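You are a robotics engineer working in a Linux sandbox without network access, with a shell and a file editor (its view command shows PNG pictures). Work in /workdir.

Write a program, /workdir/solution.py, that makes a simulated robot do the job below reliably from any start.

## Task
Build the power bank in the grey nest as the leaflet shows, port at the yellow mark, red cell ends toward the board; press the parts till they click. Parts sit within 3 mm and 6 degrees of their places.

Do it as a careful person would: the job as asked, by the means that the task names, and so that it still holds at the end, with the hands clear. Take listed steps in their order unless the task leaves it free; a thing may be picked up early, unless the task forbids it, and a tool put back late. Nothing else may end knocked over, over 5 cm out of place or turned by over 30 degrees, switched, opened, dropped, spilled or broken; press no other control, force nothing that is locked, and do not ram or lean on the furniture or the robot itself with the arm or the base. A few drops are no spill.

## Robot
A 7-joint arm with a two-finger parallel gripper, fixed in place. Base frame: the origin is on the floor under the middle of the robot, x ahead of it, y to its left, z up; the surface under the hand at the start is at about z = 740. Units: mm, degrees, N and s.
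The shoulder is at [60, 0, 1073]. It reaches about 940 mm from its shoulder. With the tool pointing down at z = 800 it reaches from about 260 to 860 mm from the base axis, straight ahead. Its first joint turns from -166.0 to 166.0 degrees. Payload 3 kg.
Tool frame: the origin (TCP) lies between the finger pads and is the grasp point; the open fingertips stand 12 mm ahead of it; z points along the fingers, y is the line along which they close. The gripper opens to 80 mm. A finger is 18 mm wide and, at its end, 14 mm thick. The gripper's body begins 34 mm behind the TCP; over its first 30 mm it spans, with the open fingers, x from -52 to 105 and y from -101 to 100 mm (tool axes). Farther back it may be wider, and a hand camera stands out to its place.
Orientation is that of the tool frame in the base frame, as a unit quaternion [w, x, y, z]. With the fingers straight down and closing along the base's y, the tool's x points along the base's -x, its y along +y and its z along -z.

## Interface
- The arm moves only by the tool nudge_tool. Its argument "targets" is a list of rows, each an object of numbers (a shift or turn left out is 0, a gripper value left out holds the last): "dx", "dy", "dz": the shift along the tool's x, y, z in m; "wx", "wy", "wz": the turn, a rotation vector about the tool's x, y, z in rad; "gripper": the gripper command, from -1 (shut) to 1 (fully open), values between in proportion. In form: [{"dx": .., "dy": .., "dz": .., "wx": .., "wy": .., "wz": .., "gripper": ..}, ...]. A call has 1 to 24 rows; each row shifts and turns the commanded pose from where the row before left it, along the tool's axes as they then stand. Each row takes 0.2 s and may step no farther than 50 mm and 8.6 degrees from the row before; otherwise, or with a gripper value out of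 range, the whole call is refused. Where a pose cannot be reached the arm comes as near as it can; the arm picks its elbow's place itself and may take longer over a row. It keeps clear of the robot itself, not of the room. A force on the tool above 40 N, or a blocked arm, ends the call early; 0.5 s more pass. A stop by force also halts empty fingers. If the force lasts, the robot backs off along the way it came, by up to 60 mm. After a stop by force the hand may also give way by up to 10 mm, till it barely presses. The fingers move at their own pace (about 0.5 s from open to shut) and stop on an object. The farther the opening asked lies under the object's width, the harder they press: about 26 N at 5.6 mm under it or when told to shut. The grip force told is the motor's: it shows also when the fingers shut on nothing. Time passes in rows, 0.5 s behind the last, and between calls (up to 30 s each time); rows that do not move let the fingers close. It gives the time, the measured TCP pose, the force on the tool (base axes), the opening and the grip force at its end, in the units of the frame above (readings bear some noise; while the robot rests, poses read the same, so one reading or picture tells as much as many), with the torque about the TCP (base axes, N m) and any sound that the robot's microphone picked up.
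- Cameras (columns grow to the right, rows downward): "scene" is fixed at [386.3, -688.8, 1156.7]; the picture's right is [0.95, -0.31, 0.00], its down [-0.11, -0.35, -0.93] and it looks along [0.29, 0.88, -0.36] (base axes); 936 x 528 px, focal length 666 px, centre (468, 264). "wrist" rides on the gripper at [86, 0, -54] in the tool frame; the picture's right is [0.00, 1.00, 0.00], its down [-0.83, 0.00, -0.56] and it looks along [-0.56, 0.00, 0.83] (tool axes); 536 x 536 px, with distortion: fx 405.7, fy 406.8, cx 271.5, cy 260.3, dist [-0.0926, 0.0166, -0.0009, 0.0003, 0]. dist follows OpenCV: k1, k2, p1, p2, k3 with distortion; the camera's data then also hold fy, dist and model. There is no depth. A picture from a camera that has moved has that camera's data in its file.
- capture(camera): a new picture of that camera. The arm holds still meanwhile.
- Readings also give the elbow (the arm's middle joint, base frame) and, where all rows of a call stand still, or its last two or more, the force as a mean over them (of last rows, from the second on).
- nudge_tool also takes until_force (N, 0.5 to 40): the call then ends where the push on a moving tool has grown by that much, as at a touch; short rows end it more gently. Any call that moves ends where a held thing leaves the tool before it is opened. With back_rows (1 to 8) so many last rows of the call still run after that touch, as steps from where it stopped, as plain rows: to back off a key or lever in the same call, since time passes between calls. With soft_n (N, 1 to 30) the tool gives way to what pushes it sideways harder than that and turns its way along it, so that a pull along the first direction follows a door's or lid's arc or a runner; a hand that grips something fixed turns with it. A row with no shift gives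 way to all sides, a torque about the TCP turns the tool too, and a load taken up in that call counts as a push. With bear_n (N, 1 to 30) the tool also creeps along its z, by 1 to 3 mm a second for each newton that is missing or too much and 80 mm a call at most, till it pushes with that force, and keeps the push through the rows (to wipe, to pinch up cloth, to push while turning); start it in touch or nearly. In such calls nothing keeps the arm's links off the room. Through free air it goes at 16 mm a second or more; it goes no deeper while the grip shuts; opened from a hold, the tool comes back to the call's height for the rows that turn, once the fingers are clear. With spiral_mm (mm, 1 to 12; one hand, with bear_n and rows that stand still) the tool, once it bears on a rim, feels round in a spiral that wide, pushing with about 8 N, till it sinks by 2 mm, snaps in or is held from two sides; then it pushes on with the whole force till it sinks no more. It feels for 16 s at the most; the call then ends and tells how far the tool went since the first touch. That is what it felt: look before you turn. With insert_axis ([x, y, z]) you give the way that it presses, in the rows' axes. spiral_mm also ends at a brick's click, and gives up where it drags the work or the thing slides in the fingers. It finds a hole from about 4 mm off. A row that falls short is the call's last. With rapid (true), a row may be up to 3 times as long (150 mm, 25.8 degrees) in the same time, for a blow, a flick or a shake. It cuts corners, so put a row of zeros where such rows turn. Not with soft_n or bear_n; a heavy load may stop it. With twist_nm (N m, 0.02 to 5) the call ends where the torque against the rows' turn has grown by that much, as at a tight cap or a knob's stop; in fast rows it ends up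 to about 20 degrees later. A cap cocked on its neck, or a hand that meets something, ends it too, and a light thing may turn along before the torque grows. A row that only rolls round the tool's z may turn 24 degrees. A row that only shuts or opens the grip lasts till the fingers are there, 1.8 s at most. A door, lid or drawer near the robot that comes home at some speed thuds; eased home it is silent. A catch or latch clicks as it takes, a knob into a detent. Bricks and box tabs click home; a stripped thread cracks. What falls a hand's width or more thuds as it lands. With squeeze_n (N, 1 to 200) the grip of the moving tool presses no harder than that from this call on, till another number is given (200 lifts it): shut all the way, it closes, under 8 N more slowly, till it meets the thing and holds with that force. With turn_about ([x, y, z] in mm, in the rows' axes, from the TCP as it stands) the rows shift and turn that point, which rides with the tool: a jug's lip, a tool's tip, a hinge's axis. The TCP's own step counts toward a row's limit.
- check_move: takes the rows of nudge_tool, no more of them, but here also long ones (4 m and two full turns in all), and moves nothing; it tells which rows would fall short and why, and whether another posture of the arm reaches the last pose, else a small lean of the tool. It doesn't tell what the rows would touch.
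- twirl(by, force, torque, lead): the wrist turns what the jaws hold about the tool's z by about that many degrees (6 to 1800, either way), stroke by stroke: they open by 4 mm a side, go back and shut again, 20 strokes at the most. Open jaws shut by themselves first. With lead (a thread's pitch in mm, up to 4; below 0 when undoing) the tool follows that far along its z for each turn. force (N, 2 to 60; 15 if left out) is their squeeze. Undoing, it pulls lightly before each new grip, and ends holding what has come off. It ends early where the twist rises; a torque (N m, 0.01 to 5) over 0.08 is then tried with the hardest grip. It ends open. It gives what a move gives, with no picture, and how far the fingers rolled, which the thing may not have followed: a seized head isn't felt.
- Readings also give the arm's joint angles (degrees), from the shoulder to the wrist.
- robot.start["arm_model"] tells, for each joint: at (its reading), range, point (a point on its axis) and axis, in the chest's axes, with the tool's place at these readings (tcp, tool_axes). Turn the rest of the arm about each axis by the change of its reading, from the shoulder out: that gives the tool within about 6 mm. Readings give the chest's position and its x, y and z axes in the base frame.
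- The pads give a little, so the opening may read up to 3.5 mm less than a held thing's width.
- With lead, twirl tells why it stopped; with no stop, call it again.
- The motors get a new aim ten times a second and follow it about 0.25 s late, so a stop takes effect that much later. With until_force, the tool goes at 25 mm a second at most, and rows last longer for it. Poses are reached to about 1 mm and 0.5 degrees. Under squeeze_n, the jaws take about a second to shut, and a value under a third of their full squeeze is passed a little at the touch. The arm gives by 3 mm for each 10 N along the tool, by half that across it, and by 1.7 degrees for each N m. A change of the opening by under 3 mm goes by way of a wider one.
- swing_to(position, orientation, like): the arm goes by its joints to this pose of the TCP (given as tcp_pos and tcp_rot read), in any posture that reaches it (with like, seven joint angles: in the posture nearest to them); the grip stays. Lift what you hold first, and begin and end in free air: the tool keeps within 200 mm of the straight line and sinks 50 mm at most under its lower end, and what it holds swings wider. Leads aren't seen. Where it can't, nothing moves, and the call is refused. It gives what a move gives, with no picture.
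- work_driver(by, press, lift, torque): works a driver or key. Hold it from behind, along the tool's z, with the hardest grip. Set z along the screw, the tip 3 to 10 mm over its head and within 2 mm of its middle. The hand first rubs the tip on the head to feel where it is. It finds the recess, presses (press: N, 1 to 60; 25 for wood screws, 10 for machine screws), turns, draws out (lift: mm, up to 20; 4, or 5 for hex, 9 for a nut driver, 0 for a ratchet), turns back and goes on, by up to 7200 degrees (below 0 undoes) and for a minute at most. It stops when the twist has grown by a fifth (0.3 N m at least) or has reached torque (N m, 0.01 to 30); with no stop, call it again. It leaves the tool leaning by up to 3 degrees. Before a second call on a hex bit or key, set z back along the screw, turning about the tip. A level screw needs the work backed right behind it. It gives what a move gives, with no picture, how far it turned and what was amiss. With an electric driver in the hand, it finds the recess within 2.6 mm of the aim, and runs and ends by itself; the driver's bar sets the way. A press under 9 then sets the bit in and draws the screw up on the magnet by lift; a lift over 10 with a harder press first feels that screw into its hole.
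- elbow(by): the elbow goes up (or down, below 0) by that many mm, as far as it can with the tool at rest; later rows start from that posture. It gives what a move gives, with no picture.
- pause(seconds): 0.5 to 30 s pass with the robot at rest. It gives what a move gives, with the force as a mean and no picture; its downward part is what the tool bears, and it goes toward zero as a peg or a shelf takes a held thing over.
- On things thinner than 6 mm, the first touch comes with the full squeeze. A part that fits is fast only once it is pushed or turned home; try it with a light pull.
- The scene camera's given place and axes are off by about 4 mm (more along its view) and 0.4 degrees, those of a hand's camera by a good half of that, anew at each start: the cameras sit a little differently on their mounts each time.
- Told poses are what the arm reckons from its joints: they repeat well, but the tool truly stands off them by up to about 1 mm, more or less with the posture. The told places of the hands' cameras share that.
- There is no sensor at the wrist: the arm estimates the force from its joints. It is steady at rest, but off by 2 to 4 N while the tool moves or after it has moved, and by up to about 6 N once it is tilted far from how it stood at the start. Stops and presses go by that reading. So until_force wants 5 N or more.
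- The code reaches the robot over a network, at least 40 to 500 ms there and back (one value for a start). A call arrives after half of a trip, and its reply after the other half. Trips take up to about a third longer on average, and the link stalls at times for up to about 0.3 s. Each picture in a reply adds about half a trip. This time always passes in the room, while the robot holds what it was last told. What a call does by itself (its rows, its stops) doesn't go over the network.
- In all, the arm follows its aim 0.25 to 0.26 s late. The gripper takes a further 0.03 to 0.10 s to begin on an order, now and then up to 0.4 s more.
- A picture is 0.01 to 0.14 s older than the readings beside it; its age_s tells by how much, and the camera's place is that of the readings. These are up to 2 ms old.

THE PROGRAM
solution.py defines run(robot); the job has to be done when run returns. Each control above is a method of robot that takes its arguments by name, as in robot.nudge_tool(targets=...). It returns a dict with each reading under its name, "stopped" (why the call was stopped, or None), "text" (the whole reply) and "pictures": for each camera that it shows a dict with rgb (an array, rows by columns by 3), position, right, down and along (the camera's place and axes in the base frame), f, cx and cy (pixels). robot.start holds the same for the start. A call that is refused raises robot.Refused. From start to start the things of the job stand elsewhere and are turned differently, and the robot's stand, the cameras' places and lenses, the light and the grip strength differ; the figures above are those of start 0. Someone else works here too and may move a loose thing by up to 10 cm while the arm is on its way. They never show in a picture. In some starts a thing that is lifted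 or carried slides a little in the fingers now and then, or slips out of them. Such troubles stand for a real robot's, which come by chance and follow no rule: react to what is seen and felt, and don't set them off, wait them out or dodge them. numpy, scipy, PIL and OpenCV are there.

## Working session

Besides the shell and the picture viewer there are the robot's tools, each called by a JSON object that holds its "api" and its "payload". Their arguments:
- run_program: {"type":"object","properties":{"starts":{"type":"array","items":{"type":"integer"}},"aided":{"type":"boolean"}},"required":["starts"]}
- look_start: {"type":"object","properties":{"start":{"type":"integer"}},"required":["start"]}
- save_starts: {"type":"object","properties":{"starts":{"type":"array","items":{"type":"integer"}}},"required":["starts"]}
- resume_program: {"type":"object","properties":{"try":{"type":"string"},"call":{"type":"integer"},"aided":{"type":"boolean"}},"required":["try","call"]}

Start 0 reads:
time_s: 0.0
tcp_pos: [397.4, -167.8, 1054.4]
tcp_rot: [0.0, 0.001, 1.0, 0.0]
force: [0.0, 0.0, 0.0]
torque: [0.0, 0.0, 0.0]
opening: 80.0
gripper_force: 0.1
joint angles: [-22.9, -29.4, -3.4, 150.4, -1.9, 58.9, -24.8]
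elbow: [-19.0, 28.0, 1389.0]
chest position: [0.0, 0.2, 1073.1]
chest axes: [[1.0, 0.0, 0.0], [0.0, 1.0, 0.0], [0.0, 0.0, 1.0]]
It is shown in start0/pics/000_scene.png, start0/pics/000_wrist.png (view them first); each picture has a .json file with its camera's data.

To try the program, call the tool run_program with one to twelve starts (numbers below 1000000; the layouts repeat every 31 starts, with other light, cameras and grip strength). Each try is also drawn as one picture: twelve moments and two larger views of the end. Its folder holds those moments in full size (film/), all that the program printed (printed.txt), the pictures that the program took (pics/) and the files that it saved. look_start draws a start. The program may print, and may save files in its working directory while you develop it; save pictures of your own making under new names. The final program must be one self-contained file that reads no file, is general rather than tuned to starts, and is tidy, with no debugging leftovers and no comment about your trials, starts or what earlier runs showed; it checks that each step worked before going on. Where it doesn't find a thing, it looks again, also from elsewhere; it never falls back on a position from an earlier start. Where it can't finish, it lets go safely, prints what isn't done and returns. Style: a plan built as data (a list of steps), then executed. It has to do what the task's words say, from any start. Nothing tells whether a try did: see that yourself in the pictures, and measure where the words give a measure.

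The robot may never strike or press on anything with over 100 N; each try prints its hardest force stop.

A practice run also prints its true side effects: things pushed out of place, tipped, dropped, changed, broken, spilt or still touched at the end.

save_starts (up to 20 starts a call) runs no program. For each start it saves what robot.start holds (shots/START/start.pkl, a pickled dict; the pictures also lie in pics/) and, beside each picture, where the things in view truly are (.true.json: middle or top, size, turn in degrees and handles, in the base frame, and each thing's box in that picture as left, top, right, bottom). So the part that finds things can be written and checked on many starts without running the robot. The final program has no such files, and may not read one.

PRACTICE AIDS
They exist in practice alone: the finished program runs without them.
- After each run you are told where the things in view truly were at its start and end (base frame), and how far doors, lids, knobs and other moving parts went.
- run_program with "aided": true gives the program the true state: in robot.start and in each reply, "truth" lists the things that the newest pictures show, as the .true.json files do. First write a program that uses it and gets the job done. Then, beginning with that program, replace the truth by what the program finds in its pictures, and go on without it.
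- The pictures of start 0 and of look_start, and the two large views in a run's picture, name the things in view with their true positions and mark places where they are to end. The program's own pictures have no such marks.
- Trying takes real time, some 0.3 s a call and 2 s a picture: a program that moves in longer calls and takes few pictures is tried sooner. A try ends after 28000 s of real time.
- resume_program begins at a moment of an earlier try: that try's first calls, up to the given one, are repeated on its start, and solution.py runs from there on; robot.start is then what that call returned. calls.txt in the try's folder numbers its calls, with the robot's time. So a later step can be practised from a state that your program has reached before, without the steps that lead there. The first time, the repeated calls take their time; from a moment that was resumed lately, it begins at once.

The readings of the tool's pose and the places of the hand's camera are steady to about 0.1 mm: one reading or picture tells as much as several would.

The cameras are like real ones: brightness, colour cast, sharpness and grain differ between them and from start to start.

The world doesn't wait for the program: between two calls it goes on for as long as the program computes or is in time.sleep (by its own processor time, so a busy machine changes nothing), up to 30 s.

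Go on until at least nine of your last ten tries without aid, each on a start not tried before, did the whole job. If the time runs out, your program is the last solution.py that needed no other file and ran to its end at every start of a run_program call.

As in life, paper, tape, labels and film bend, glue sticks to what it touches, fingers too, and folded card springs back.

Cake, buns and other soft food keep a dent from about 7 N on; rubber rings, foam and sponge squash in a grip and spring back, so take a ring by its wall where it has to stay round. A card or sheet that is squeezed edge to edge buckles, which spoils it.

```bash
cd /workdir; ls -laR . | head -50; cat start0/pics/*.json; nproc; free -g; python3 -c "import cv2, scipy, numpy; print(cv2.__version__, scipy.__version__, numpy.__version__)"
```

```text
.:
total 16
drwxr-xr-x  4 agent agent 4096 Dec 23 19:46 .
drwxr-xr-x 22 root  root  4096 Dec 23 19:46 ..
drwxr-xr-x  2 agent agent 4096 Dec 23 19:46 pics
drwxr-xr-x  3 agent agent 4096 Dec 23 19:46 start0

./pics:
total 8
drwxr-xr-x 2 agent agent 4096 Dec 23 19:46 .
drwxr-xr-x 4 agent agent 4096 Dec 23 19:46 ..

./start0:
total 12
drwxr-xr-x 3 agent agent 4096 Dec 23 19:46 .
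drwxr-xr-x 4 agent agent 4096 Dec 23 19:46 ..
drwxr-xr-x 2 agent agent 4096 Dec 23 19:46 pics

./start0/pics:
total 892
drwxr-xr-x 2 agent agent   4096 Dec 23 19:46 .
drwxr-xr-x 3 agent agent   4096 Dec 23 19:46 ..
-rw-r--r-- 1 agent agent    195 Jan  1  1970 000_scene.json
-rw-r--r-- 1 agent agent 549104 Jan  1  1970 000_scene.png
-rw-r--r-- 1 agent agent    272 Jan  1  1970 000_wrist.json
-rw-r--r-- 1 agent agent 341956 Jan  1  1970 000_wrist.png
{"position": [386.3, -688.8, 1156.7], "right": [0.9492, -0.3146, 0.0], "down": [-0.1147, -0.346, -0.9312], "along": [0.293, 0.8839, -0.3645], "f": 665.7, "cx": 468.0, "cy": 264.0, "age_s": 0.041}{"position": [312.3, -167.2, 1109.2], "right": [0.0021, 1.0, 0.0014], "down": [0.8264, -0.0024, 0.563], "along": [0.563, -0.0001, -0.8264], "f": 405.7, "cx": 271.5, "cy": 260.3, "fy": 406.8, "dist": [-0.0926, 0.0166, -0.0009, 0.0003, 0], "model": "radial", "age_s": 0.026}2
               total        used        free      shared  buff/cache   available
Mem:               3           0           3           0           0           3
Swap:              0           0           0
4.12.0 1.16.1 2.3.5
```

View /workdir/start0/pics/000_scene.png

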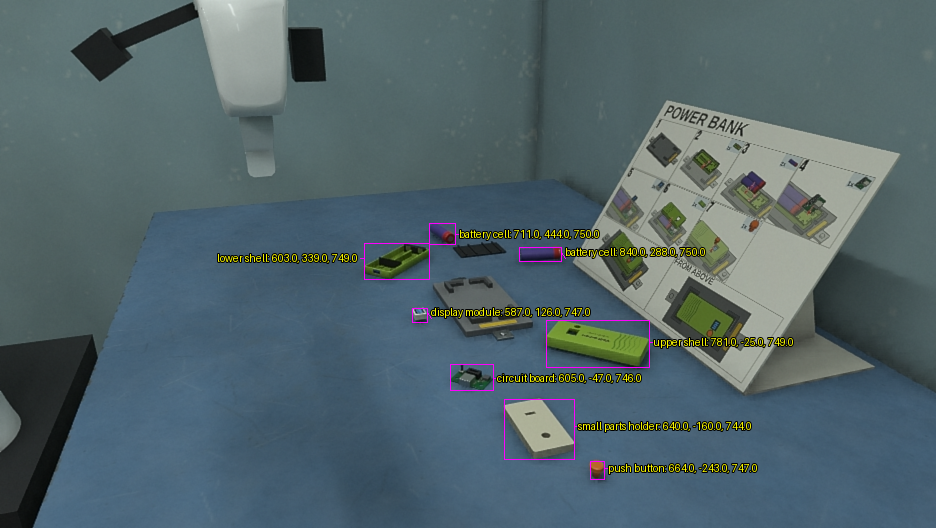

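View /workdir/start0/pics/000_wrist.png

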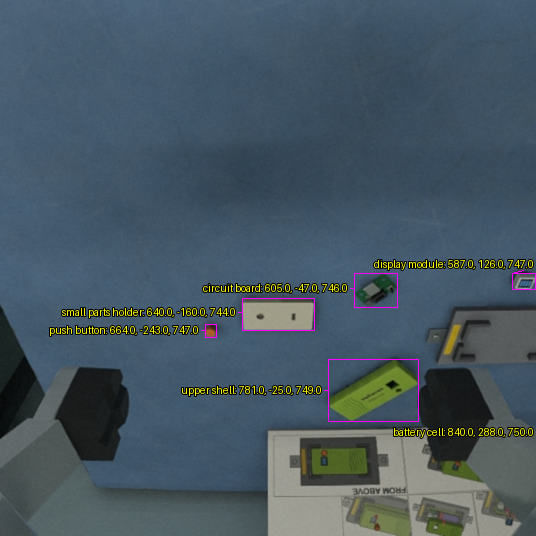

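{"api": "save_starts", "payload": {"starts": [0,1,2,3,4,5,6,7,8,9,10,11,12,13,14,15,16,17,18,19]}}

```text
shots/0: start.pkl, pics/000_scene.true.json, pics/000_wrist.true.json
shots/1: start.pkl, pics/000_scene.true.json, pics/000_wrist.true.json
shots/2: start.pkl, pics/000_scene.true.json, pics/000_wrist.true.json
shots/3: start.pkl, pics/000_scene.true.json, pics/000_wrist.true.json
shots/4: start.pkl, pics/000_scene.true.json, pics/000_wrist.true.json
shots/5: start.pkl, pics/000_scene.true.json, pics/000_wrist.true.json
shots/6: start.pkl, pics/000_scene.true.json, pics/000_wrist.true.json
shots/7: start.pkl, pics/000_scene.true.json, pics/000_wrist.true.json
shots/8: start.pkl, pics/000_scene.true.json, pics/000_wrist.true.json
shots/9: start.pkl, pics/000_scene.true.json, pics/000_wrist.true.json
shots/10: start.pkl, pics/000_scene.true.json, pics/000_wrist.true.json
shots/11: start.pkl, pics/000_scene.true.json, pics/000_wrist.true.json
shots/12: start.pkl, pics/000_scene.true.json, pics/000_wrist.true.json
shots/13: start.pkl, pics/000_scene.true.json, pics/000_wrist.true.json
shots/14: start.pkl, pics/000_scene.true.json, pics/000_wrist.true.json
shots/15: start.pkl, pics/000_scene.true.json, pics/000_wrist.true.json
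shots/16: start.pkl, pics/000_scene.true.json, pics/000_wrist.true.json
shots/17: start.pkl, pics/000_scene.true.json, pics/000_wrist.true.json
shots/18: start.pkl, pics/000_scene.true.json, pics/000_wrist.true.json
shots/19: start.pkl, pics/000_scene.true.json, pics/000_wrist.true.json
```

{"api": "look_start", "payload": {"start": 1}}

```text
time_s: 0.0
tcp_pos: [405.6, 150.1, 1060.5]
tcp_rot: [0.0, 0.0, 1.0, 0.0]
force: [0.0, 0.0, 0.0]
torque: [0.0, 0.0, 0.0]
opening: 79.9
gripper_force: 0.0
joint angles: [21.7, -29.7, 1.7, 149.8, 1.0, 59.9, 22.7]
elbow: [-20.1, -29.0, 1387.9]
chest position: [-0.1, 0.0, 1073.0]
chest axes: [[1.0, 0.0, 0.0], [0.0, 1.0, 0.0], [0.0, 0.0, 1.0]]
pictures: runs/002_start1/pics/000_scene.png, runs/002_start1/pics/000_wrist.png
```

```bash
cd /workdir; ls shots/0 shots/0/pics; cat shots/0/pics/*.true.json; python3 -c "
import pickle
d=pickle.load(open('shots/0/start.pkl','rb'))
for k,v in d.items():
    if k=='pictures':
        for c,p in v.items():
            print(c,{a:(b if a!='rgb' else b.shape) for a,b in p.items()})
    else: print(k,repr(v))
"
```

```text
shots/0:
pics
start.pkl

shots/0/pics:
000_scene.json
000_scene.png
000_scene.true.json
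000_wrist.json
000_wrist.png
000_wrist.true.json
{"time_s": 0.0, "things": [{"name": "lower shell", "centre": [603.0, 339.0, 749.0], "size": [120.0, 53.0, 18.0], "yaw": -137.0, "tilt": 0, "foot_top_z": [740.0, 758.0], "box": [364, 243, 429, 279]}, {"name": "circuit board", "centre": [605.0, -47.0, 746.0], "size": [31.0, 44.0, 12.0], "yaw": -137.0, "tilt": 0, "foot_top_z": [740.0, 752.0], "box": [450, 364, 493, 390]}, {"name": "battery cell", "centre": [840.0, 288.0, 750.0], "size": [70.0, 21.0, 21.0], "yaw": -11.0, "tilt": 0, "foot_top_z": [740.0, 761.0], "box": [519, 247, 561, 261]}, {"name": "battery cell", "centre": [711.0, 444.0, 750.0], "size": [70.0, 21.0, 21.0], "yaw": -80.0, "tilt": 0, "foot_top_z": [740.0, 761.0], "box": [429, 223, 455, 244]}, {"name": "display module", "centre": [587.0, 126.0, 747.0], "size": [16.0, 20.0, 14.0], "yaw": -2.0, "tilt": 0, "foot_top_z": [740.0, 754.0], "box": [412, 308, 427, 322]}, {"name": "upper shell", "centre": [781.0, -25.0, 749.0], "size": [120.0, 53.0, 18.0], "yaw": 136.0, "tilt": 0, "foot_top_z": [740.0, 758.0], "box": [546, 320, 649, 367]}, {"name": "push button", "centre": [664.0, -243.0, 747.0], "size": [13.0, 13.0, 14.0], "yaw": 67.0, "tilt": 0, "foot_top_z": [740.0, 754.0], "box": [590, 461, 604, 479]}, {"name": "small parts holder", "centre": [640.0, -160.0, 744.0], "size": [84.0, 44.0, 9.0], "yaw": -90.0, "tilt": 0, "foot_top_z": [740.0, 749.0], "box": [504, 399, 574, 459]}]}{"time_s": 0.0, "things": [{"name": "lower shell", "centre": [603.0, 339.0, 749.0], "size": [120.0, 53.0, 18.0], "yaw": -137.0, "tilt": 0, "foot_top_z": [740.0, 758.0]}, {"name": "circuit board", "centre": [605.0, -47.0, 746.0], "size": [31.0, 44.0, 12.0], "yaw": -137.0, "tilt": 0, "foot_top_z": [740.0, 752.0], "box": [354, 273, 397, 307]}, {"name":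 "battery cell", "centre": [840.0, 288.0, 750.0], "size": [70.0, 21.0, 21.0], "yaw": -11.0, "tilt": 0, "foot_top_z": [740.0, 761.0], "box": [543, 405, 557, 429]}, {"name": "battery cell", "centre": [711.0, 444.0, 750.0], "size": [70.0, 21.0, 21.0], "yaw": -80.0, "tilt": 0, "foot_top_z": [740.0, 761.0]}, {"name": "display module", "centre": [587.0, 126.0, 747.0], "size": [16.0, 20.0, 14.0], "yaw": -2.0, "tilt": 0, "foot_top_z": [740.0, 754.0], "box": [512, 273, 535, 289]}, {"name": "upper shell", "centre": [781.0, -25.0, 749.0], "size": [120.0, 53.0, 18.0], "yaw": 136.0, "tilt": 0, "foot_top_z": [740.0, 758.0], "box": [328, 359, 418, 421]}, {"name": "push button", "centre": [664.0, -243.0, 747.0], "size": [13.0, 13.0, 14.0], "yaw": 67.0, "tilt": 0, "foot_top_z": [740.0, 754.0], "box": [205, 324, 216, 337]}, {"name": "small parts holder", "centre": [640.0, -160.0, 744.0], "size": [84.0, 44.0, 9.0], "yaw": -90.0, "tilt": 0, "foot_top_z": [740.0, 749.0], "box": [242, 298, 314, 330]}]}stopped None
text 'time_s: 0.0\ntcp_pos: [397.4, -167.8, 1054.4]\ntcp_rot: [0.0, 0.001, 1.0, 0.0]\nforce: [0.0, 0.0, 0.0]\ntorque: [0.0, 0.0, 0.0]\nopening: 80.0\ngripper_force: 0.1\njoint angles: [-22.9, -29.4, -3.4, 150.4, -1.9, 58.9, -24.8]\nelbow: [-19.0, 28.0, 1389.0]\nchest position: [0.0, 0.2, 1073.1]\nchest axes: [[1.0, 0.0, 0.0], [0.0, 1.0, 0.0], [0.0, 0.0, 1.0]]'
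time_s 0.0
tcp_pos [397.4, -167.8, 1054.4]
tcp_rot [0.0, 0.001, 1.0, 0.0]
force [0.0, 0.0, 0.0]
torque [0.0, 0.0, 0.0]
opening 80.0
gripper_force 0.1
joint angles [-22.9, -29.4, -3.4, 150.4, -1.9, 58.9, -24.8]
elbow [-19.0, 28.0, 1389.0]
chest position [0.0, 0.2, 1073.1]
chest axes [[1.0, 0.0, 0.0], [0.0, 1.0, 0.0], [0.0, 0.0, 1.0]]
scene {'position': array([ 386.3, -688.8, 1156.7]), 'right': array([ 0.9492, -0.3146,  0.    ]), 'down': array([-0.1147, -0.346 , -0.9312]), 'along': array([ 0.293 ,  0.8839, -0.3645]), 'f': 665.7, 'cx': 468.0, 'cy': 264.0, 'age_s': 0.041, 'rgb': (528, 936, 3)}
wrist {'position': array([ 312.3, -167.2, 1109.2]), 'right': array([0.0021, 1.    , 0.0014]), 'down': array([ 0.8264, -0.0024,  0.563 ]), 'along': array([ 5.630e-01, -1.000e-04, -8.264e-01]), 'f': 405.7, 'cx': 271.5, 'cy': 260.3, 'fy': 406.8, 'dist': array([-0.0926,  0.0166, -0.0009,  0.0003,  0.    ]), 'model': 'radial', 'age_s': 0.026, 'rgb': (536, 536, 3)}
arm_model {'at': [-22.87, -29.36, -3.43, 150.38, -1.91, 58.94, -24.78], 'range': [[-164.0, 164.0], [-99.0, 99.0], [-164.0, 164.0], [6.0, 174.0], [-164.0, 164.0], [-33.0, 179.0], [-209.0, 119.0]], 'point': [[60.0, 0.0, 0.0], [60.0, 0.0, 0.0], [-82.8, 60.2, 275.4], [-18.6, 27.8, 315.8], [317.4, -130.9, 188.4], [317.4, -130.9, 188.4], [397.3, -167.8, 81.4]], 'axis': [[0.0, 0.0, 1.0], [0.3887, 0.9214, 0.0], [-0.4518, 0.1906, 0.8715], [0.436, 0.8995, 0.0293], [0.7774, -0.36, -0.5158], [0.4206, 0.9072, 0.0007], [0.0005, 0.0006, -1.0]], 'slides': [False, False, False, False, False, False, False], 'tcp': [397.3, -167.8, -18.6], 'tool_axes': [[-1.0, 0.0016, -0.0005], [0.0016, 1.0, 0.0006], [0.0005, 0.0006, -1.0]]}
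```

View /workdir/runs/002_start1/pics/000_scene.png

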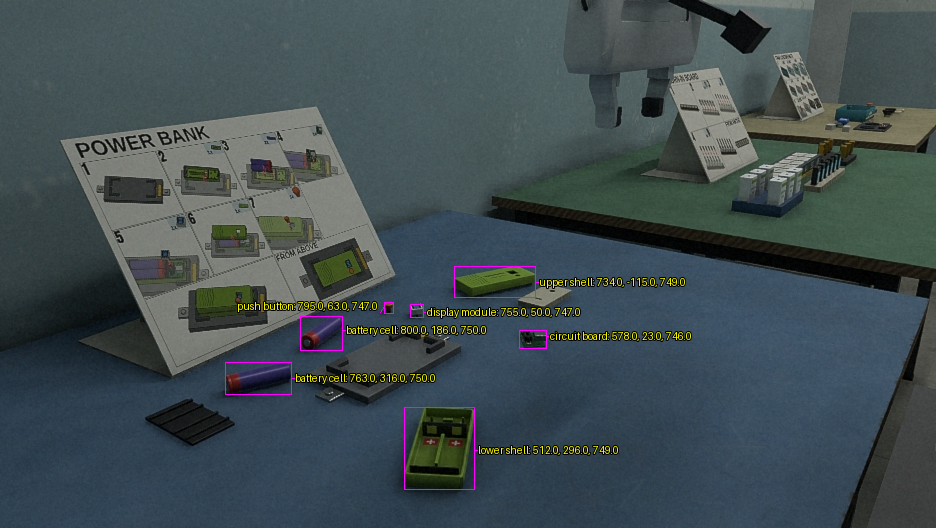

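{"api": "save_starts", "payload": {"starts": [20,21,22,23,24,25,26,27,28,29,30]}}

```text
shots/20: start.pkl, pics/000_scene.true.json, pics/000_wrist.true.json
shots/21: start.pkl, pics/000_scene.true.json, pics/000_wrist.true.json
shots/22: start.pkl, pics/000_scene.true.json, pics/000_wrist.true.json
shots/23: start.pkl, pics/000_scene.true.json, pics/000_wrist.true.json
shots/24: start.pkl, pics/000_scene.true.json, pics/000_wrist.true.json
shots/25: start.pkl, pics/000_scene.true.json, pics/000_wrist.true.json
shots/26: start.pkl, pics/000_scene.true.json, pics/000_wrist.true.json
shots/27: start.pkl, pics/000_scene.true.json, pics/000_wrist.true.json
shots/28: start.pkl, pics/000_scene.true.json, pics/000_wrist.true.json
shots/29: start.pkl, pics/000_scene.true.json, pics/000_wrist.true.json
shots/30: start.pkl, pics/000_scene.true.json, pics/000_wrist.true.json
```

```bash
cd /workdir; mkdir -p dev; cat > dev/mont.py <<'E'
import cv2,numpy as np,json,pickle
for cam,sz,cols,per in (('scene',(624,352),3,12),('wrist',(357,357),5,16)):
    ims=[]
    for s in range(31):
        d=pickle.load(open(f'shots/{s}/start.pkl','rb'))
        im=cv2.resize(d['pictures'][cam]['rgb'][:,:,::-1],sz,interpolation=cv2.INTER_AREA)
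        cv2.putText(im,str(s),(5,25),0,0.8,(0,255,255),2)
        ims.append(im)
    for k in range(0,31,per):
        c=ims[k:k+per]
        while len(c)%cols: c.append(np.zeros_like(c[0]))
        cv2.imwrite(f'dev/m_{cam}_{k//per}.png',np.vstack([np.hstack(c[i:i+cols]) for i in range(0,len(c),cols)]))
for s in range(31):
    d=pickle.load(open(f'shots/{s}/start.pkl','rb'))
    T={}
    for cam in('scene','wrist'):
        t=json.load(open(f'shots/{s}/pics/000_{cam}.true.json'))
        for th in t['things']:
            T[(th['name'],tuple(th['centre']))]=th
    print(s,d['tcp_pos'],d['pictures']['scene']['position'],round(d['pictures']['wrist']['f']))
    for th in T.values(): print('    ',th['name'],th['centre'],th['size'],th['yaw'],th['tilt'],[k for k in th if k not in('name','centre','size','yaw','tilt','foot_top_z','box')])
E
python3 dev/mont.py
```

```text
0 [397.4, -167.8, 1054.4] [ 386.3 -688.8 1156.7] 406
     lower shell [603.0, 339.0, 749.0] [120.0, 53.0, 18.0] -137.0 0 []
     circuit board [605.0, -47.0, 746.0] [31.0, 44.0, 12.0] -137.0 0 []
     battery cell [840.0, 288.0, 750.0] [70.0, 21.0, 21.0] -11.0 0 []
     battery cell [711.0, 444.0, 750.0] [70.0, 21.0, 21.0] -80.0 0 []
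     display module [587.0, 126.0, 747.0] [16.0, 20.0, 14.0] -2.0 0 []
     upper shell [781.0, -25.0, 749.0] [120.0, 53.0, 18.0] 136.0 0 []
     push button [664.0, -243.0, 747.0] [13.0, 13.0, 14.0] 67.0 0 []
     small parts holder [640.0, -160.0, 744.0] [84.0, 44.0, 9.0] -90.0 0 []
1 [405.6, 150.1, 1060.5] [ 131.2  766.7 1129.1] 406
     lower shell [512.0, 296.0, 749.0] [120.0, 53.0, 18.0] -59.0 0 []
     circuit board [578.0, 23.0, 746.0] [31.0, 44.0, 12.0] -138.0 0 []
     battery cell [763.0, 316.0, 750.0] [70.0, 21.0, 21.0] 67.0 0 []
     battery cell [800.0, 186.0, 750.0] [70.0, 21.0, 21.0] 106.0 0 []
     display module [755.0, 50.0, 747.0] [16.0, 20.0, 14.0] -131.0 0 []
     upper shell [734.0, -115.0, 749.0] [120.0, 53.0, 18.0] -112.0 0 []
     push button [795.0, 63.0, 747.0] [13.0, 13.0, 14.0] 34.0 0 []
2 [399.5, -276.0, 1044.2] [  93.5 -702.3 1117.9] 406
     lower shell [542.0, 151.0, 749.0] [120.0, 53.0, 18.0] 167.0 0 []
     circuit board [575.0, -55.0, 746.0] [31.0, 44.0, 12.0] -39.0 0 []
     battery cell [711.0, 224.0, 752.0] [70.0, 21.0, 21.0] -132.0 9 []
     battery cell [823.0, 371.0, 750.0] [70.0, 21.0, 21.0] 165.0 0 []
     display module [765.0, -7.0, 747.0] [16.0, 20.0, 14.0] -143.0 0 []
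     upper shell [700.0, -138.0, 749.0] [120.0, 53.0, 18.0] -168.0 0 []
     push button [532.0, -187.0, 747.0] [13.0, 13.0, 14.0] 28.0 0 []
     small parts holder [640.0, -260.0, 744.0] [84.0, 44.0, 9.0] -90.0 0 []
3 [483.3, 42.4, 1023.7] [ 464.4 -658.6 1174.3] 406
     lower shell [574.0, 408.0, 749.0] [120.0, 53.0, 18.0] -136.0 0 []
     circuit board [570.0, 86.0, 746.0] [31.0, 44.0, 12.0] -96.0 0 []
     battery cell [710.0, 319.0, 750.0] [70.0, 21.0, 21.0] 160.0 0 []
     battery cell [783.0, 204.0, 750.0] [70.0, 21.0, 21.0] -90.0 0 []
     display module [572.0, -118.0, 747.0] [16.0, 20.0, 14.0] -27.0 0 []
     upper shell [764.0, -8.0, 749.0] [120.0, 53.0, 18.0] 93.0 0 []
     push button [552.0, 193.0, 747.0] [13.0, 13.0, 14.0] -155.0 0 []
     small parts holder [640.0, -110.0, 744.0] [84.0, 44.0, 9.0] -90.0 0 []
4 [462.7, 110.3, 1055.4] [ 427.7 -599.6 1077.1] 406
     lower shell [659.0, 407.0, 749.0] [120.0, 53.0, 18.0] -92.0 0 []
     circuit board [559.0, -76.0, 746.0] [31.0, 44.0, 12.0] 170.0 0 []
     battery cell [767.0, 378.0, 754.0] [70.0, 21.0, 21.0] -61.0 3 []
     battery cell [863.0, 283.0, 750.0] [70.0, 21.0, 21.0] -130.0 0 []
     display module [557.0, 164.0, 747.0] [16.0, 20.0, 14.0] -86.0 0 []
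     upper shell [514.0, 55.0, 749.0] [120.0, 53.0, 18.0] -110.0 0 []
     push button [653.0, 72.0, 747.0] [13.0, 13.0, 14.0] -73.0 0 []
     small parts holder [690.0, -110.0, 744.0] [84.0, 44.0, 9.0] -90.0 0 []
5 [475.9, -95.2, 985.3] [ -10.5 -445.4 1075.8] 406
     lower shell [546.0, 201.0, 749.0] [120.0, 53.0, 18.0] 62.0 0 []
     circuit board [667.0, -45.0, 746.0] [31.0, 44.0, 12.0] 100.0 0 []
     battery cell [802.0, 180.0, 750.0] [70.0, 21.0, 21.0] -23.0 0 []
     battery cell [692.0, 334.0, 751.0] [70.0, 21.0, 21.0] 130.0 73 []
     display module [746.0, 34.0, 747.0] [16.0, 20.0, 14.0] -164.0 0 []
     upper shell [806.0, -39.0, 749.0] [120.0, 53.0, 18.0] 173.0 0 []
     push button [617.0, -23.0, 747.0] [13.0, 13.0, 14.0] -118.0 0 []
     small parts holder [640.0, -160.0, 744.0] [84.0, 44.0, 9.0] -90.0 0 []
6 [504.1, -41.4, 982.1] [   9.2 -479.4 1104.5] 406
     lower shell [460.0, 191.0, 749.0] [120.0, 53.0, 18.0] 145.0 0 []
     circuit board [722.0, -71.0, 746.0] [31.0, 44.0, 12.0] 157.0 0 []
     battery cell [636.0, 419.0, 750.0] [70.0, 21.0, 21.0] -41.0 0 []
     battery cell [853.0, 240.0, 750.0] [70.0, 21.0, 21.0] -123.0 79 []
     display module [569.0, 23.0, 747.0] [16.0, 20.0, 14.0] -58.0 0 []
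     upper shell [778.0, 74.0, 749.0] [120.0, 53.0, 18.0] 72.0 0 []
     push button [563.0, -32.0, 747.0] [13.0, 13.0, 14.0] 0.0 0 []
     small parts holder [640.0, -160.0, 744.0] [84.0, 44.0, 9.0] -90.0 0 []
7 [472.4, 111.1, 1048.0] [ 169.9 -607.4 1119.1] 406
     lower shell [577.0, 343.0, 749.0] [120.0, 53.0, 18.0] 67.0 0 []
     circuit board [545.0, 214.0, 746.0] [31.0, 44.0, 12.0] -160.0 0 []
     battery cell [723.0, 327.0, 750.0] [70.0, 21.0, 21.0] -165.0 0 []
     battery cell [807.0, 472.0, 751.0] [70.0, 21.0, 21.0] 114.0 172 []
     display module [620.0, 25.0, 747.0] [16.0, 20.0, 14.0] 171.0 0 []
     upper shell [754.0, -151.0, 749.0] [120.0, 53.0, 18.0] 173.0 0 []
     push button [731.0, -7.0, 747.0] [13.0, 13.0, 14.0] 171.0 0 []
     small parts holder [640.0, -110.0, 744.0] [84.0, 44.0, 9.0] -90.0 0 []
8 [416.8, 80.2, 1084.4] [ -19.7  732.  1047.5] 406
     lower shell [489.0, 332.0, 749.0] [120.0, 53.0, 18.0] -21.0 0 []
     circuit board [541.0, 80.0, 746.0] [31.0, 44.0, 12.0] 80.0 0 []
     battery cell [628.0, 279.0, 750.0] [70.0, 21.0, 21.0] 176.0 0 []
     battery cell [767.0, 274.0, 750.0] [70.0, 21.0, 21.0] 133.0 0 []
     display module [787.0, 117.0, 747.0] [16.0, 20.0, 14.0] 169.0 0 []
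     upper shell [840.0, -172.0, 749.0] [120.0, 53.0, 18.0] 10.0 0 []
     push button [789.0, -56.0, 747.0] [13.0, 13.0, 14.0] 85.0 0 []
9 [450.1, 174.6, 1086.9] [ 147.  -831.3 1199.4] 406
     lower shell [494.0, -136.0, 749.0] [120.0, 53.0, 18.0] 108.0 0 []
     circuit board [592.0, -279.0, 746.0] [31.0, 44.0, 12.0] 5.0 0 []
     battery cell [815.0, 165.0, 750.0] [70.0, 21.0, 21.0] 175.0 0 []
     battery cell [752.0, 13.0, 754.0] [70.0, 21.0, 21.0] -78.0 3 []
     display module [594.0, -366.0, 747.0] [16.0, 20.0, 14.0] -66.0 0 []
     upper shell [769.0, -278.0, 749.0] [120.0, 53.0, 18.0] -125.0 0 []
     push button [865.0, -346.0, 747.0] [13.0, 13.0, 14.0] -171.0 0 []
10 [556.5, -40.4, 1062.1] [ 451.2 -983.7 1395.9] 406
     lower shell [667.0, 498.0, 749.0] [120.0, 53.0, 18.0] -71.0 0 []
     circuit board [614.0, 85.0, 746.0] [31.0, 44.0, 12.0] -167.0 0 []
     battery cell [688.0, 296.0, 750.0] [70.0, 21.0, 21.0] 24.0 0 []
     battery cell [810.0, 324.0, 750.0] [70.0, 21.0, 21.0] 176.0 0 []
     display module [677.0, -30.0, 747.0] [16.0, 20.0, 14.0] -84.0 0 []
     upper shell [582.0, 191.0, 749.0] [120.0, 53.0, 18.0] -24.0 0 []
     push button [812.0, -233.0, 747.0] [13.0, 13.0, 14.0] 146.0 0 []
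     small parts holder [690.0, -110.0, 744.0] [84.0, 44.0, 9.0] -90.0 0 []
11 [228.9, 374.8, 1008.9] [ 287.2 -547.9 1216.1] 406
     lower shell [532.0, 426.0, 749.0] [120.0, 53.0, 18.0] 38.0 0 []
     circuit board [549.0, 209.0, 746.0] [31.0, 44.0, 12.0] -138.0 0 []
     battery cell [583.0, 309.0, 750.0] [70.0, 21.0, 21.0] -17.0 0 []
     battery cell [779.0, 194.0, 750.0] [70.0, 21.0, 21.0] -107.0 0 []
     display module [505.0, -30.0, 747.0] [16.0, 20.0, 14.0] -96.0 0 []
     upper shell [734.0, 22.0, 749.0] [120.0, 53.0, 18.0] 45.0 0 []
     push button [824.0, -23.0, 747.0] [13.0, 13.0, 14.0] 101.0 0 []
12 [450.1, 159.3, 994.0] [  -3.5  799.4 1283.4] 406
     lower shell [482.0, 184.0, 749.0] [120.0, 53.0, 18.0] -47.0 0 []
     circuit board [557.0, 75.0, 746.0] [31.0, 44.0, 12.0] -53.0 0 []
     battery cell [764.0, 204.0, 750.0] [70.0, 21.0, 21.0] -27.0 128 []
     battery cell [713.0, 507.0, 750.0] [70.0, 21.0, 21.0] -124.0 0 []
     display module [650.0, 4.0, 747.0] [16.0, 20.0, 14.0] -152.0 0 []
     upper shell [566.0, -52.0, 749.0] [120.0, 53.0, 18.0] 80.0 0 []
     push button [827.0, -74.0, 747.0] [13.0, 13.0, 14.0] -4.0 0 []
     cell rest [790.0, 271.0, 743.0] [50.0, 84.0, 7.0] -65.0 0 []
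     small parts holder [640.0, -160.0, 744.0] [84.0, 44.0, 9.0] -90.0 0 []
13 [421.4, 16.8, 1060.6] [ -15.4 -691.2 1050.3] 406
     lower shell [561.0, 116.0, 749.0] [120.0, 53.0, 18.0] -160.0 0 []
     circuit board [788.0, -84.0, 746.0] [31.0, 44.0, 12.0] 24.0 0 []
     battery cell [816.0, 228.0, 750.0] [70.0, 21.0, 21.0] 133.0 0 []
     battery cell [674.0, 124.0, 750.0] [70.0, 21.0, 21.0] -104.0 0 []
     display module [547.0, -33.0, 747.0] [16.0, 20.0, 14.0] 146.0 0 []
     upper shell [589.0, -156.0, 749.0] [120.0, 53.0, 18.0] 90.0 0 []
     push button [479.0, -26.0, 747.0] [13.0, 13.0, 14.0] -41.0 0 []
14 [392.7, 119.8, 1027.7] [ 108.6  752.6 1039. ] 406
     lower shell [800.0, 187.0, 749.0] [120.0, 53.0, 18.0] -88.0 0 []
     circuit board [568.0, -64.0, 746.0] [31.0, 44.0, 12.0] -23.0 0 []
     battery cell [553.0, 326.0, 750.0] [70.0, 21.0, 21.0] -22.0 0 []
     battery cell [814.0, 298.0, 750.0] [70.0, 21.0, 21.0] 13.0 0 []
     display module [620.0, -57.0, 747.0] [16.0, 20.0, 14.0] 93.0 0 []
     upper shell [804.0, -120.0, 749.0] [120.0, 53.0, 18.0] 77.0 0 []
     push button [568.0, -117.0, 747.0] [13.0, 13.0, 14.0] -66.0 0 []
15 [443.0, -236.2, 979.7] [ 400.4 -792.7 1045.7] 406
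     lower shell [532.0, 143.0, 749.0] [120.0, 53.0, 18.0] -148.0 0 []
     circuit board [607.0, -65.0, 746.0] [31.0, 44.0, 12.0] 44.0 0 []
     battery cell [762.0, 220.0, 750.0] [70.0, 21.0, 21.0] 108.0 0 []
     battery cell [725.0, 302.0, 750.0] [70.0, 21.0, 21.0] 171.0 0 []
     display module [888.0, -110.0, 747.0] [16.0, 20.0, 14.0] 115.0 0 []
     upper shell [758.0, -86.0, 749.0] [120.0, 53.0, 18.0] -139.0 0 []
     push button [666.0, -17.0, 747.0] [13.0, 13.0, 14.0] 131.0 0 []
     small parts holder [640.0, -160.0, 744.0] [84.0, 44.0, 9.0] -90.0 0 []
16 [441.1, -156.6, 1036.3] [ 121.4  827.4 1182.6] 406
     lower shell [545.0, 207.0, 749.0] [120.0, 53.0, 18.0] -100.0 0 []
     circuit board [571.0, 62.0, 746.0] [31.0, 44.0, 12.0] -163.0 0 []
     battery cell [676.0, 393.0, 754.0] [70.0, 21.0, 21.0] -122.0 3 []
     battery cell [714.0, 369.0, 754.0] [70.0, 21.0, 21.0] -122.0 3 []
     display module [528.0, -195.0, 747.0] [16.0, 20.0, 14.0] -134.0 0 []
     upper shell [780.0, -81.0, 749.0] [120.0, 53.0, 18.0] -127.0 0 []
     push button [615.0, 184.0, 747.0] [13.0, 13.0, 14.0] 112.0 0 []
     small parts holder [640.0, -160.0, 744.0] [84.0, 44.0, 9.0] -90.0 0 []
17 [497.2, 116.2, 1018.8] [ 183.3 -618.2 1055.5] 406
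     lower shell [630.0, 333.0, 749.0] [120.0, 53.0, 18.0] 128.0 0 []
     circuit board [661.0, -24.0, 746.0] [31.0, 44.0, 12.0] 166.0 0 []
     battery cell [816.0, 248.0, 750.0] [70.0, 21.0, 21.0] -24.0 0 []
     battery cell [716.0, 479.0, 750.0] [70.0, 21.0, 21.0] 146.0 0 []
     display module [787.0, 86.0, 747.0] [16.0, 20.0, 14.0] -7.0 0 []
     upper shell [843.0, -162.0, 749.0] [120.0, 53.0, 18.0] 94.0 0 []
     push button [739.0, 24.0, 747.0] [13.0, 13.0, 14.0] 149.0 0 []
     small parts holder [640.0, -160.0, 744.0] [84.0, 44.0, 9.0] -90.0 0 []
18 [378.2, -8.9, 1077.4] [ 502.2 -833.9 1069.5] 406
     lower shell [590.0, 22.0, 749.0] [120.0, 53.0, 18.0] -22.0 0 []
     circuit board [674.0, -99.0, 746.0] [31.0, 44.0, 12.0] 109.0 0 []
     battery cell [642.0, 228.0, 750.0] [70.0, 21.0, 21.0] 20.0 0 []
     battery cell [839.0, 219.0, 750.0] [70.0, 21.0, 21.0] 70.0 0 []
     display module [795.0, -26.0, 747.0] [16.0, 20.0, 14.0] -127.0 0 []
     upper shell [486.0, -155.0, 749.0] [120.0, 53.0, 18.0] -137.0 0 []
     push button [761.0, -278.0, 747.0] [13.0, 13.0, 14.0] 61.0 0 []
19 [455.6, 166.8, 981.2] [ 391.1 -625.2 1116.9] 406
     lower shell [594.0, 331.0, 749.0] [120.0, 53.0, 18.0] 6.0 0 []
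     circuit board [560.0, 118.0, 746.0] [31.0, 44.0, 12.0] 111.0 0 []
     battery cell [704.0, 434.0, 750.0] [70.0, 21.0, 21.0] -54.0 0 []
     battery cell [818.0, 377.0, 750.0] [70.0, 21.0, 21.0] -23.0 0 []
     display module [585.0, 170.0, 747.0] [16.0, 20.0, 14.0] -39.0 0 []
     upper shell [788.0, -42.0, 749.0] [120.0, 53.0, 18.0] 98.0 0 []
     push button [489.0, -9.0, 747.0] [13.0, 13.0, 14.0] -98.0 0 []
     small parts holder [690.0, -60.0, 744.0] [84.0, 44.0, 9.0] -90.0 0 []
20 [488.8, 71.0, 1048.9] [ 551.8 -767.4 1072.1] 406
     lower shell [530.0, 73.0, 749.0] [120.0, 53.0, 18.0] 4.0 0 []
     circuit board [577.0, -21.0, 746.0] [31.0, 44.0, 12.0] 68.0 0 []
     battery cell [685.0, 406.0, 750.0] [70.0, 21.0, 21.0] 17.0 0 []
     battery cell [878.0, 258.0, 751.0] [70.0, 21.0, 21.0] 100.0 173 []
     display module [588.0, -82.0, 747.0] [16.0, 20.0, 14.0] -128.0 0 []
     upper shell [667.0, -124.0, 749.0] [120.0, 53.0, 18.0] -104.0 0 []
     push button [812.0, 38.0, 747.0] [13.0, 13.0, 14.0] -98.0 0 []
     cell rest [741.0, 220.0, 743.0] [50.0, 84.0, 7.0] -79.0 0 []
21 [369.5, 135.8, 1080.3] [  -8.   767.  1109.3] 406
     lower shell [489.0, 211.0, 749.0] [120.0, 53.0, 18.0] -157.0 0 []
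     circuit board [605.0, -25.0, 746.0] [31.0, 44.0, 12.0] 128.0 0 []
     battery cell [760.0, 427.0, 750.0] [70.0, 21.0, 21.0] -101.0 0 []
     battery cell [832.0, 389.0, 750.0] [70.0, 21.0, 21.0] 155.0 0 []
     display module [558.0, 56.0, 747.0] [16.0, 20.0, 14.0] -86.0 0 []
     upper shell [765.0, -60.0, 749.0] [120.0, 53.0, 18.0] 28.0 0 []
     push button [810.0, -252.0, 747.0] [13.0, 13.0, 14.0] -64.0 0 []
22 [424.6, -162.9, 1058.3] [  70.8 -475.5 1074. ] 406
     lower shell [550.0, 310.0, 749.0] [120.0, 53.0, 18.0] 30.0 0 []
     circuit board [537.0, 177.0, 746.0] [31.0, 44.0, 12.0] -74.0 0 []
     battery cell [755.0, 367.0, 750.0] [70.0, 21.0, 21.0] -169.0 0 []
     battery cell [638.0, 519.0, 750.0] [70.0, 21.0, 21.0] -153.0 0 []
     display module [763.0, 122.0, 747.0] [16.0, 20.0, 14.0] 161.0 0 []
     upper shell [869.0, -64.0, 749.0] [120.0, 53.0, 18.0] 125.0 0 []
     push button [603.0, 44.0, 747.0] [13.0, 13.0, 14.0] 105.0 0 []
     small parts holder [640.0, -60.0, 744.0] [84.0, 44.0, 9.0] -90.0 0 []
23 [474.3, 102.4, 1027.9] [  69.2 -450.4 1184. ] 406
     lower shell [519.0, 292.0, 749.0] [120.0, 53.0, 18.0] 104.0 0 []
     circuit board [560.0, -55.0, 746.0] [31.0, 44.0, 12.0] -1.0 0 []
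     battery cell [747.0, 341.0, 750.0] [70.0, 21.0, 21.0] -21.0 0 []
     battery cell [879.0, 242.0, 750.0] [70.0, 21.0, 21.0] -74.0 0 []
     display module [726.0, 74.0, 747.0] [16.0, 20.0, 14.0] -129.0 0 []
     upper shell [585.0, 127.0, 749.0] [120.0, 53.0, 18.0] 118.0 0 []
     push button [662.0, 67.0, 747.0] [13.0, 13.0, 14.0] 16.0 0 []
     small parts holder [690.0, -110.0, 744.0] [84.0, 44.0, 9.0] -90.0 0 []
24 [456.0, 302.2, 1036.3] [ 186.1 -643.9 1225.6] 406
     lower shell [519.0, 149.0, 749.0] [120.0, 53.0, 18.0] 6.0 0 []
     circuit board [724.0, -48.0, 746.0] [31.0, 44.0, 12.0] 168.0 0 []
     battery cell [693.0, 304.0, 750.0] [70.0, 21.0, 21.0] 110.0 0 []
     battery cell [859.0, 273.0, 750.0] [70.0, 21.0, 21.0] 92.0 0 []
     display module [761.0, -170.0, 747.0] [16.0, 20.0, 14.0] 97.0 0 []
     upper shell [533.0, -171.0, 749.0] [120.0, 53.0, 18.0] -39.0 0 []
     push button [581.0, 57.0, 747.0] [13.0, 13.0, 14.0] 83.0 0 []
25 [383.7, -299.5, 1083.0] [ 123.3 -780.3 1142.3] 406
     lower shell [570.0, 211.0, 749.0] [120.0, 53.0, 18.0] -26.0 0 []
     circuit board [541.0, 19.0, 746.0] [31.0, 44.0, 12.0] -30.0 0 []
     battery cell [676.0, 262.0, 750.0] [70.0, 21.0, 21.0] 64.0 0 []
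     battery cell [856.0, 343.0, 750.0] [70.0, 21.0, 21.0] -144.0 0 []
     display module [725.0, -361.0, 747.0] [16.0, 20.0, 14.0] -93.0 0 []
     upper shell [777.0, -58.0, 749.0] [120.0, 53.0, 18.0] -89.0 0 []
     push button [644.0, -136.0, 747.0] [13.0, 13.0, 14.0] 61.0 0 []
     small parts holder [640.0, -260.0, 744.0] [84.0, 44.0, 9.0] -90.0 0 []
26 [406.3, 355.1, 1033.2] [ 207.2 -698.9 1133.1] 406
     lower shell [535.0, 180.0, 749.0] [120.0, 53.0, 18.0] -34.0 0 []
     circuit board [677.0, -79.0, 746.0] [31.0, 44.0, 12.0] -46.0 0 []
     battery cell [587.0, 341.0, 751.0] [70.0, 21.0, 21.0] -103.0 118 []
     battery cell [787.0, 167.0, 750.0] [70.0, 21.0, 21.0] 99.0 0 []
     display module [798.0, 87.0, 747.0] [16.0, 20.0, 14.0] -74.0 0 []
     upper shell [814.0, -189.0, 749.0] [120.0, 53.0, 18.0] -89.0 0 []
     push button [576.0, -34.0, 747.0] [13.0, 13.0, 14.0] -137.0 0 []
     cell rest [738.0, 300.0, 743.0] [50.0, 84.0, 7.0] -86.0 0 []
27 [413.2, -180.7, 1069.4] [ 223.6 -581.9 1176.5] 406
     lower shell [609.0, 322.0, 749.0] [120.0, 53.0, 18.0] -127.0 0 []
     circuit board [663.0, -12.0, 746.0] [31.0, 44.0, 12.0] -92.0 0 []
     battery cell [812.0, 265.0, 754.0] [70.0, 21.0, 21.0] -63.0 3 []
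     battery cell [822.0, 365.0, 750.0] [70.0, 21.0, 21.0] 176.0 0 []
     display module [602.0, -125.0, 747.0] [16.0, 20.0, 14.0] 167.0 0 []
     upper shell [596.0, 108.0, 749.0] [120.0, 53.0, 18.0] 74.0 0 []
     push button [846.0, -61.0, 747.0] [13.0, 13.0, 14.0] -153.0 0 []
     small parts holder [690.0, -160.0, 744.0] [84.0, 44.0, 9.0] -90.0 0 []
28 [473.9, 104.1, 1024.7] [ 129.6  738.8 1117.1] 406
     lower shell [592.0, 322.0, 749.0] [120.0, 53.0, 18.0] -141.0 0 []
     circuit board [769.0, -8.0, 746.0] [31.0, 44.0, 12.0] 25.0 0 []
     battery cell [712.0, 307.0, 750.0] [70.0, 21.0, 21.0] -58.0 0 []
     battery cell [804.0, 199.0, 750.0] [70.0, 21.0, 21.0] 97.0 0 []
     display module [549.0, 54.0, 747.0] [16.0, 20.0, 14.0] -44.0 0 []
     upper shell [789.0, -193.0, 749.0] [120.0, 53.0, 18.0] -17.0 0 []
     push button [588.0, -45.0, 747.0] [13.0, 13.0, 14.0] -113.0 0 []
     small parts holder [640.0, -160.0, 744.0] [84.0, 44.0, 9.0] -90.0 0 []
29 [503.9, -78.3, 1052.5] [ 314.1 -675.5 1195.5] 406
     lower shell [514.0, 298.0, 749.0] [120.0, 53.0, 18.0] -32.0 0 []
     circuit board [655.0, 89.0, 746.0] [31.0, 44.0, 12.0] -167.0 0 []
     battery cell [739.0, 332.0, 750.0] [70.0, 21.0, 21.0] 118.0 0 []
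     battery cell [829.0, 326.0, 750.0] [70.0, 21.0, 21.0] 33.0 0 []
     display module [816.0, 103.0, 747.0] [16.0, 20.0, 14.0] 29.0 0 []
     upper shell [836.0, -81.0, 749.0] [120.0, 53.0, 18.0] 30.0 0 []
     push button [641.0, 170.0, 747.0] [13.0, 13.0, 14.0] -91.0 0 []
     small parts holder [690.0, -110.0, 744.0] [84.0, 44.0, 9.0] -90.0 0 []
30 [489.3, -79.5, 979.6] [   1.9 -810.4 1290. ] 406
     lower shell [516.0, 197.0, 749.0] [120.0, 53.0, 18.0] -9.0 0 []
     circuit board [674.0, 31.0, 746.0] [31.0, 44.0, 12.0] -99.0 0 []
     battery cell [661.0, 503.0, 750.0] [70.0, 21.0, 21.0] -17.0 0 []
     battery cell [854.0, 308.0, 751.0] [70.0, 21.0, 21.0] -104.0 38 []
     display module [885.0, -46.0, 747.0] [16.0, 20.0, 14.0] -166.0 0 []
     upper shell [479.0, 11.0, 749.0] [120.0, 53.0, 18.0] 145.0 0 []
     push button [762.0, 158.0, 747.0] [13.0, 13.0, 14.0] -92.0 0 []
     small parts holder [640.0, -110.0, 744.0] [84.0, 44.0, 9.0] -90.0 0 []
```

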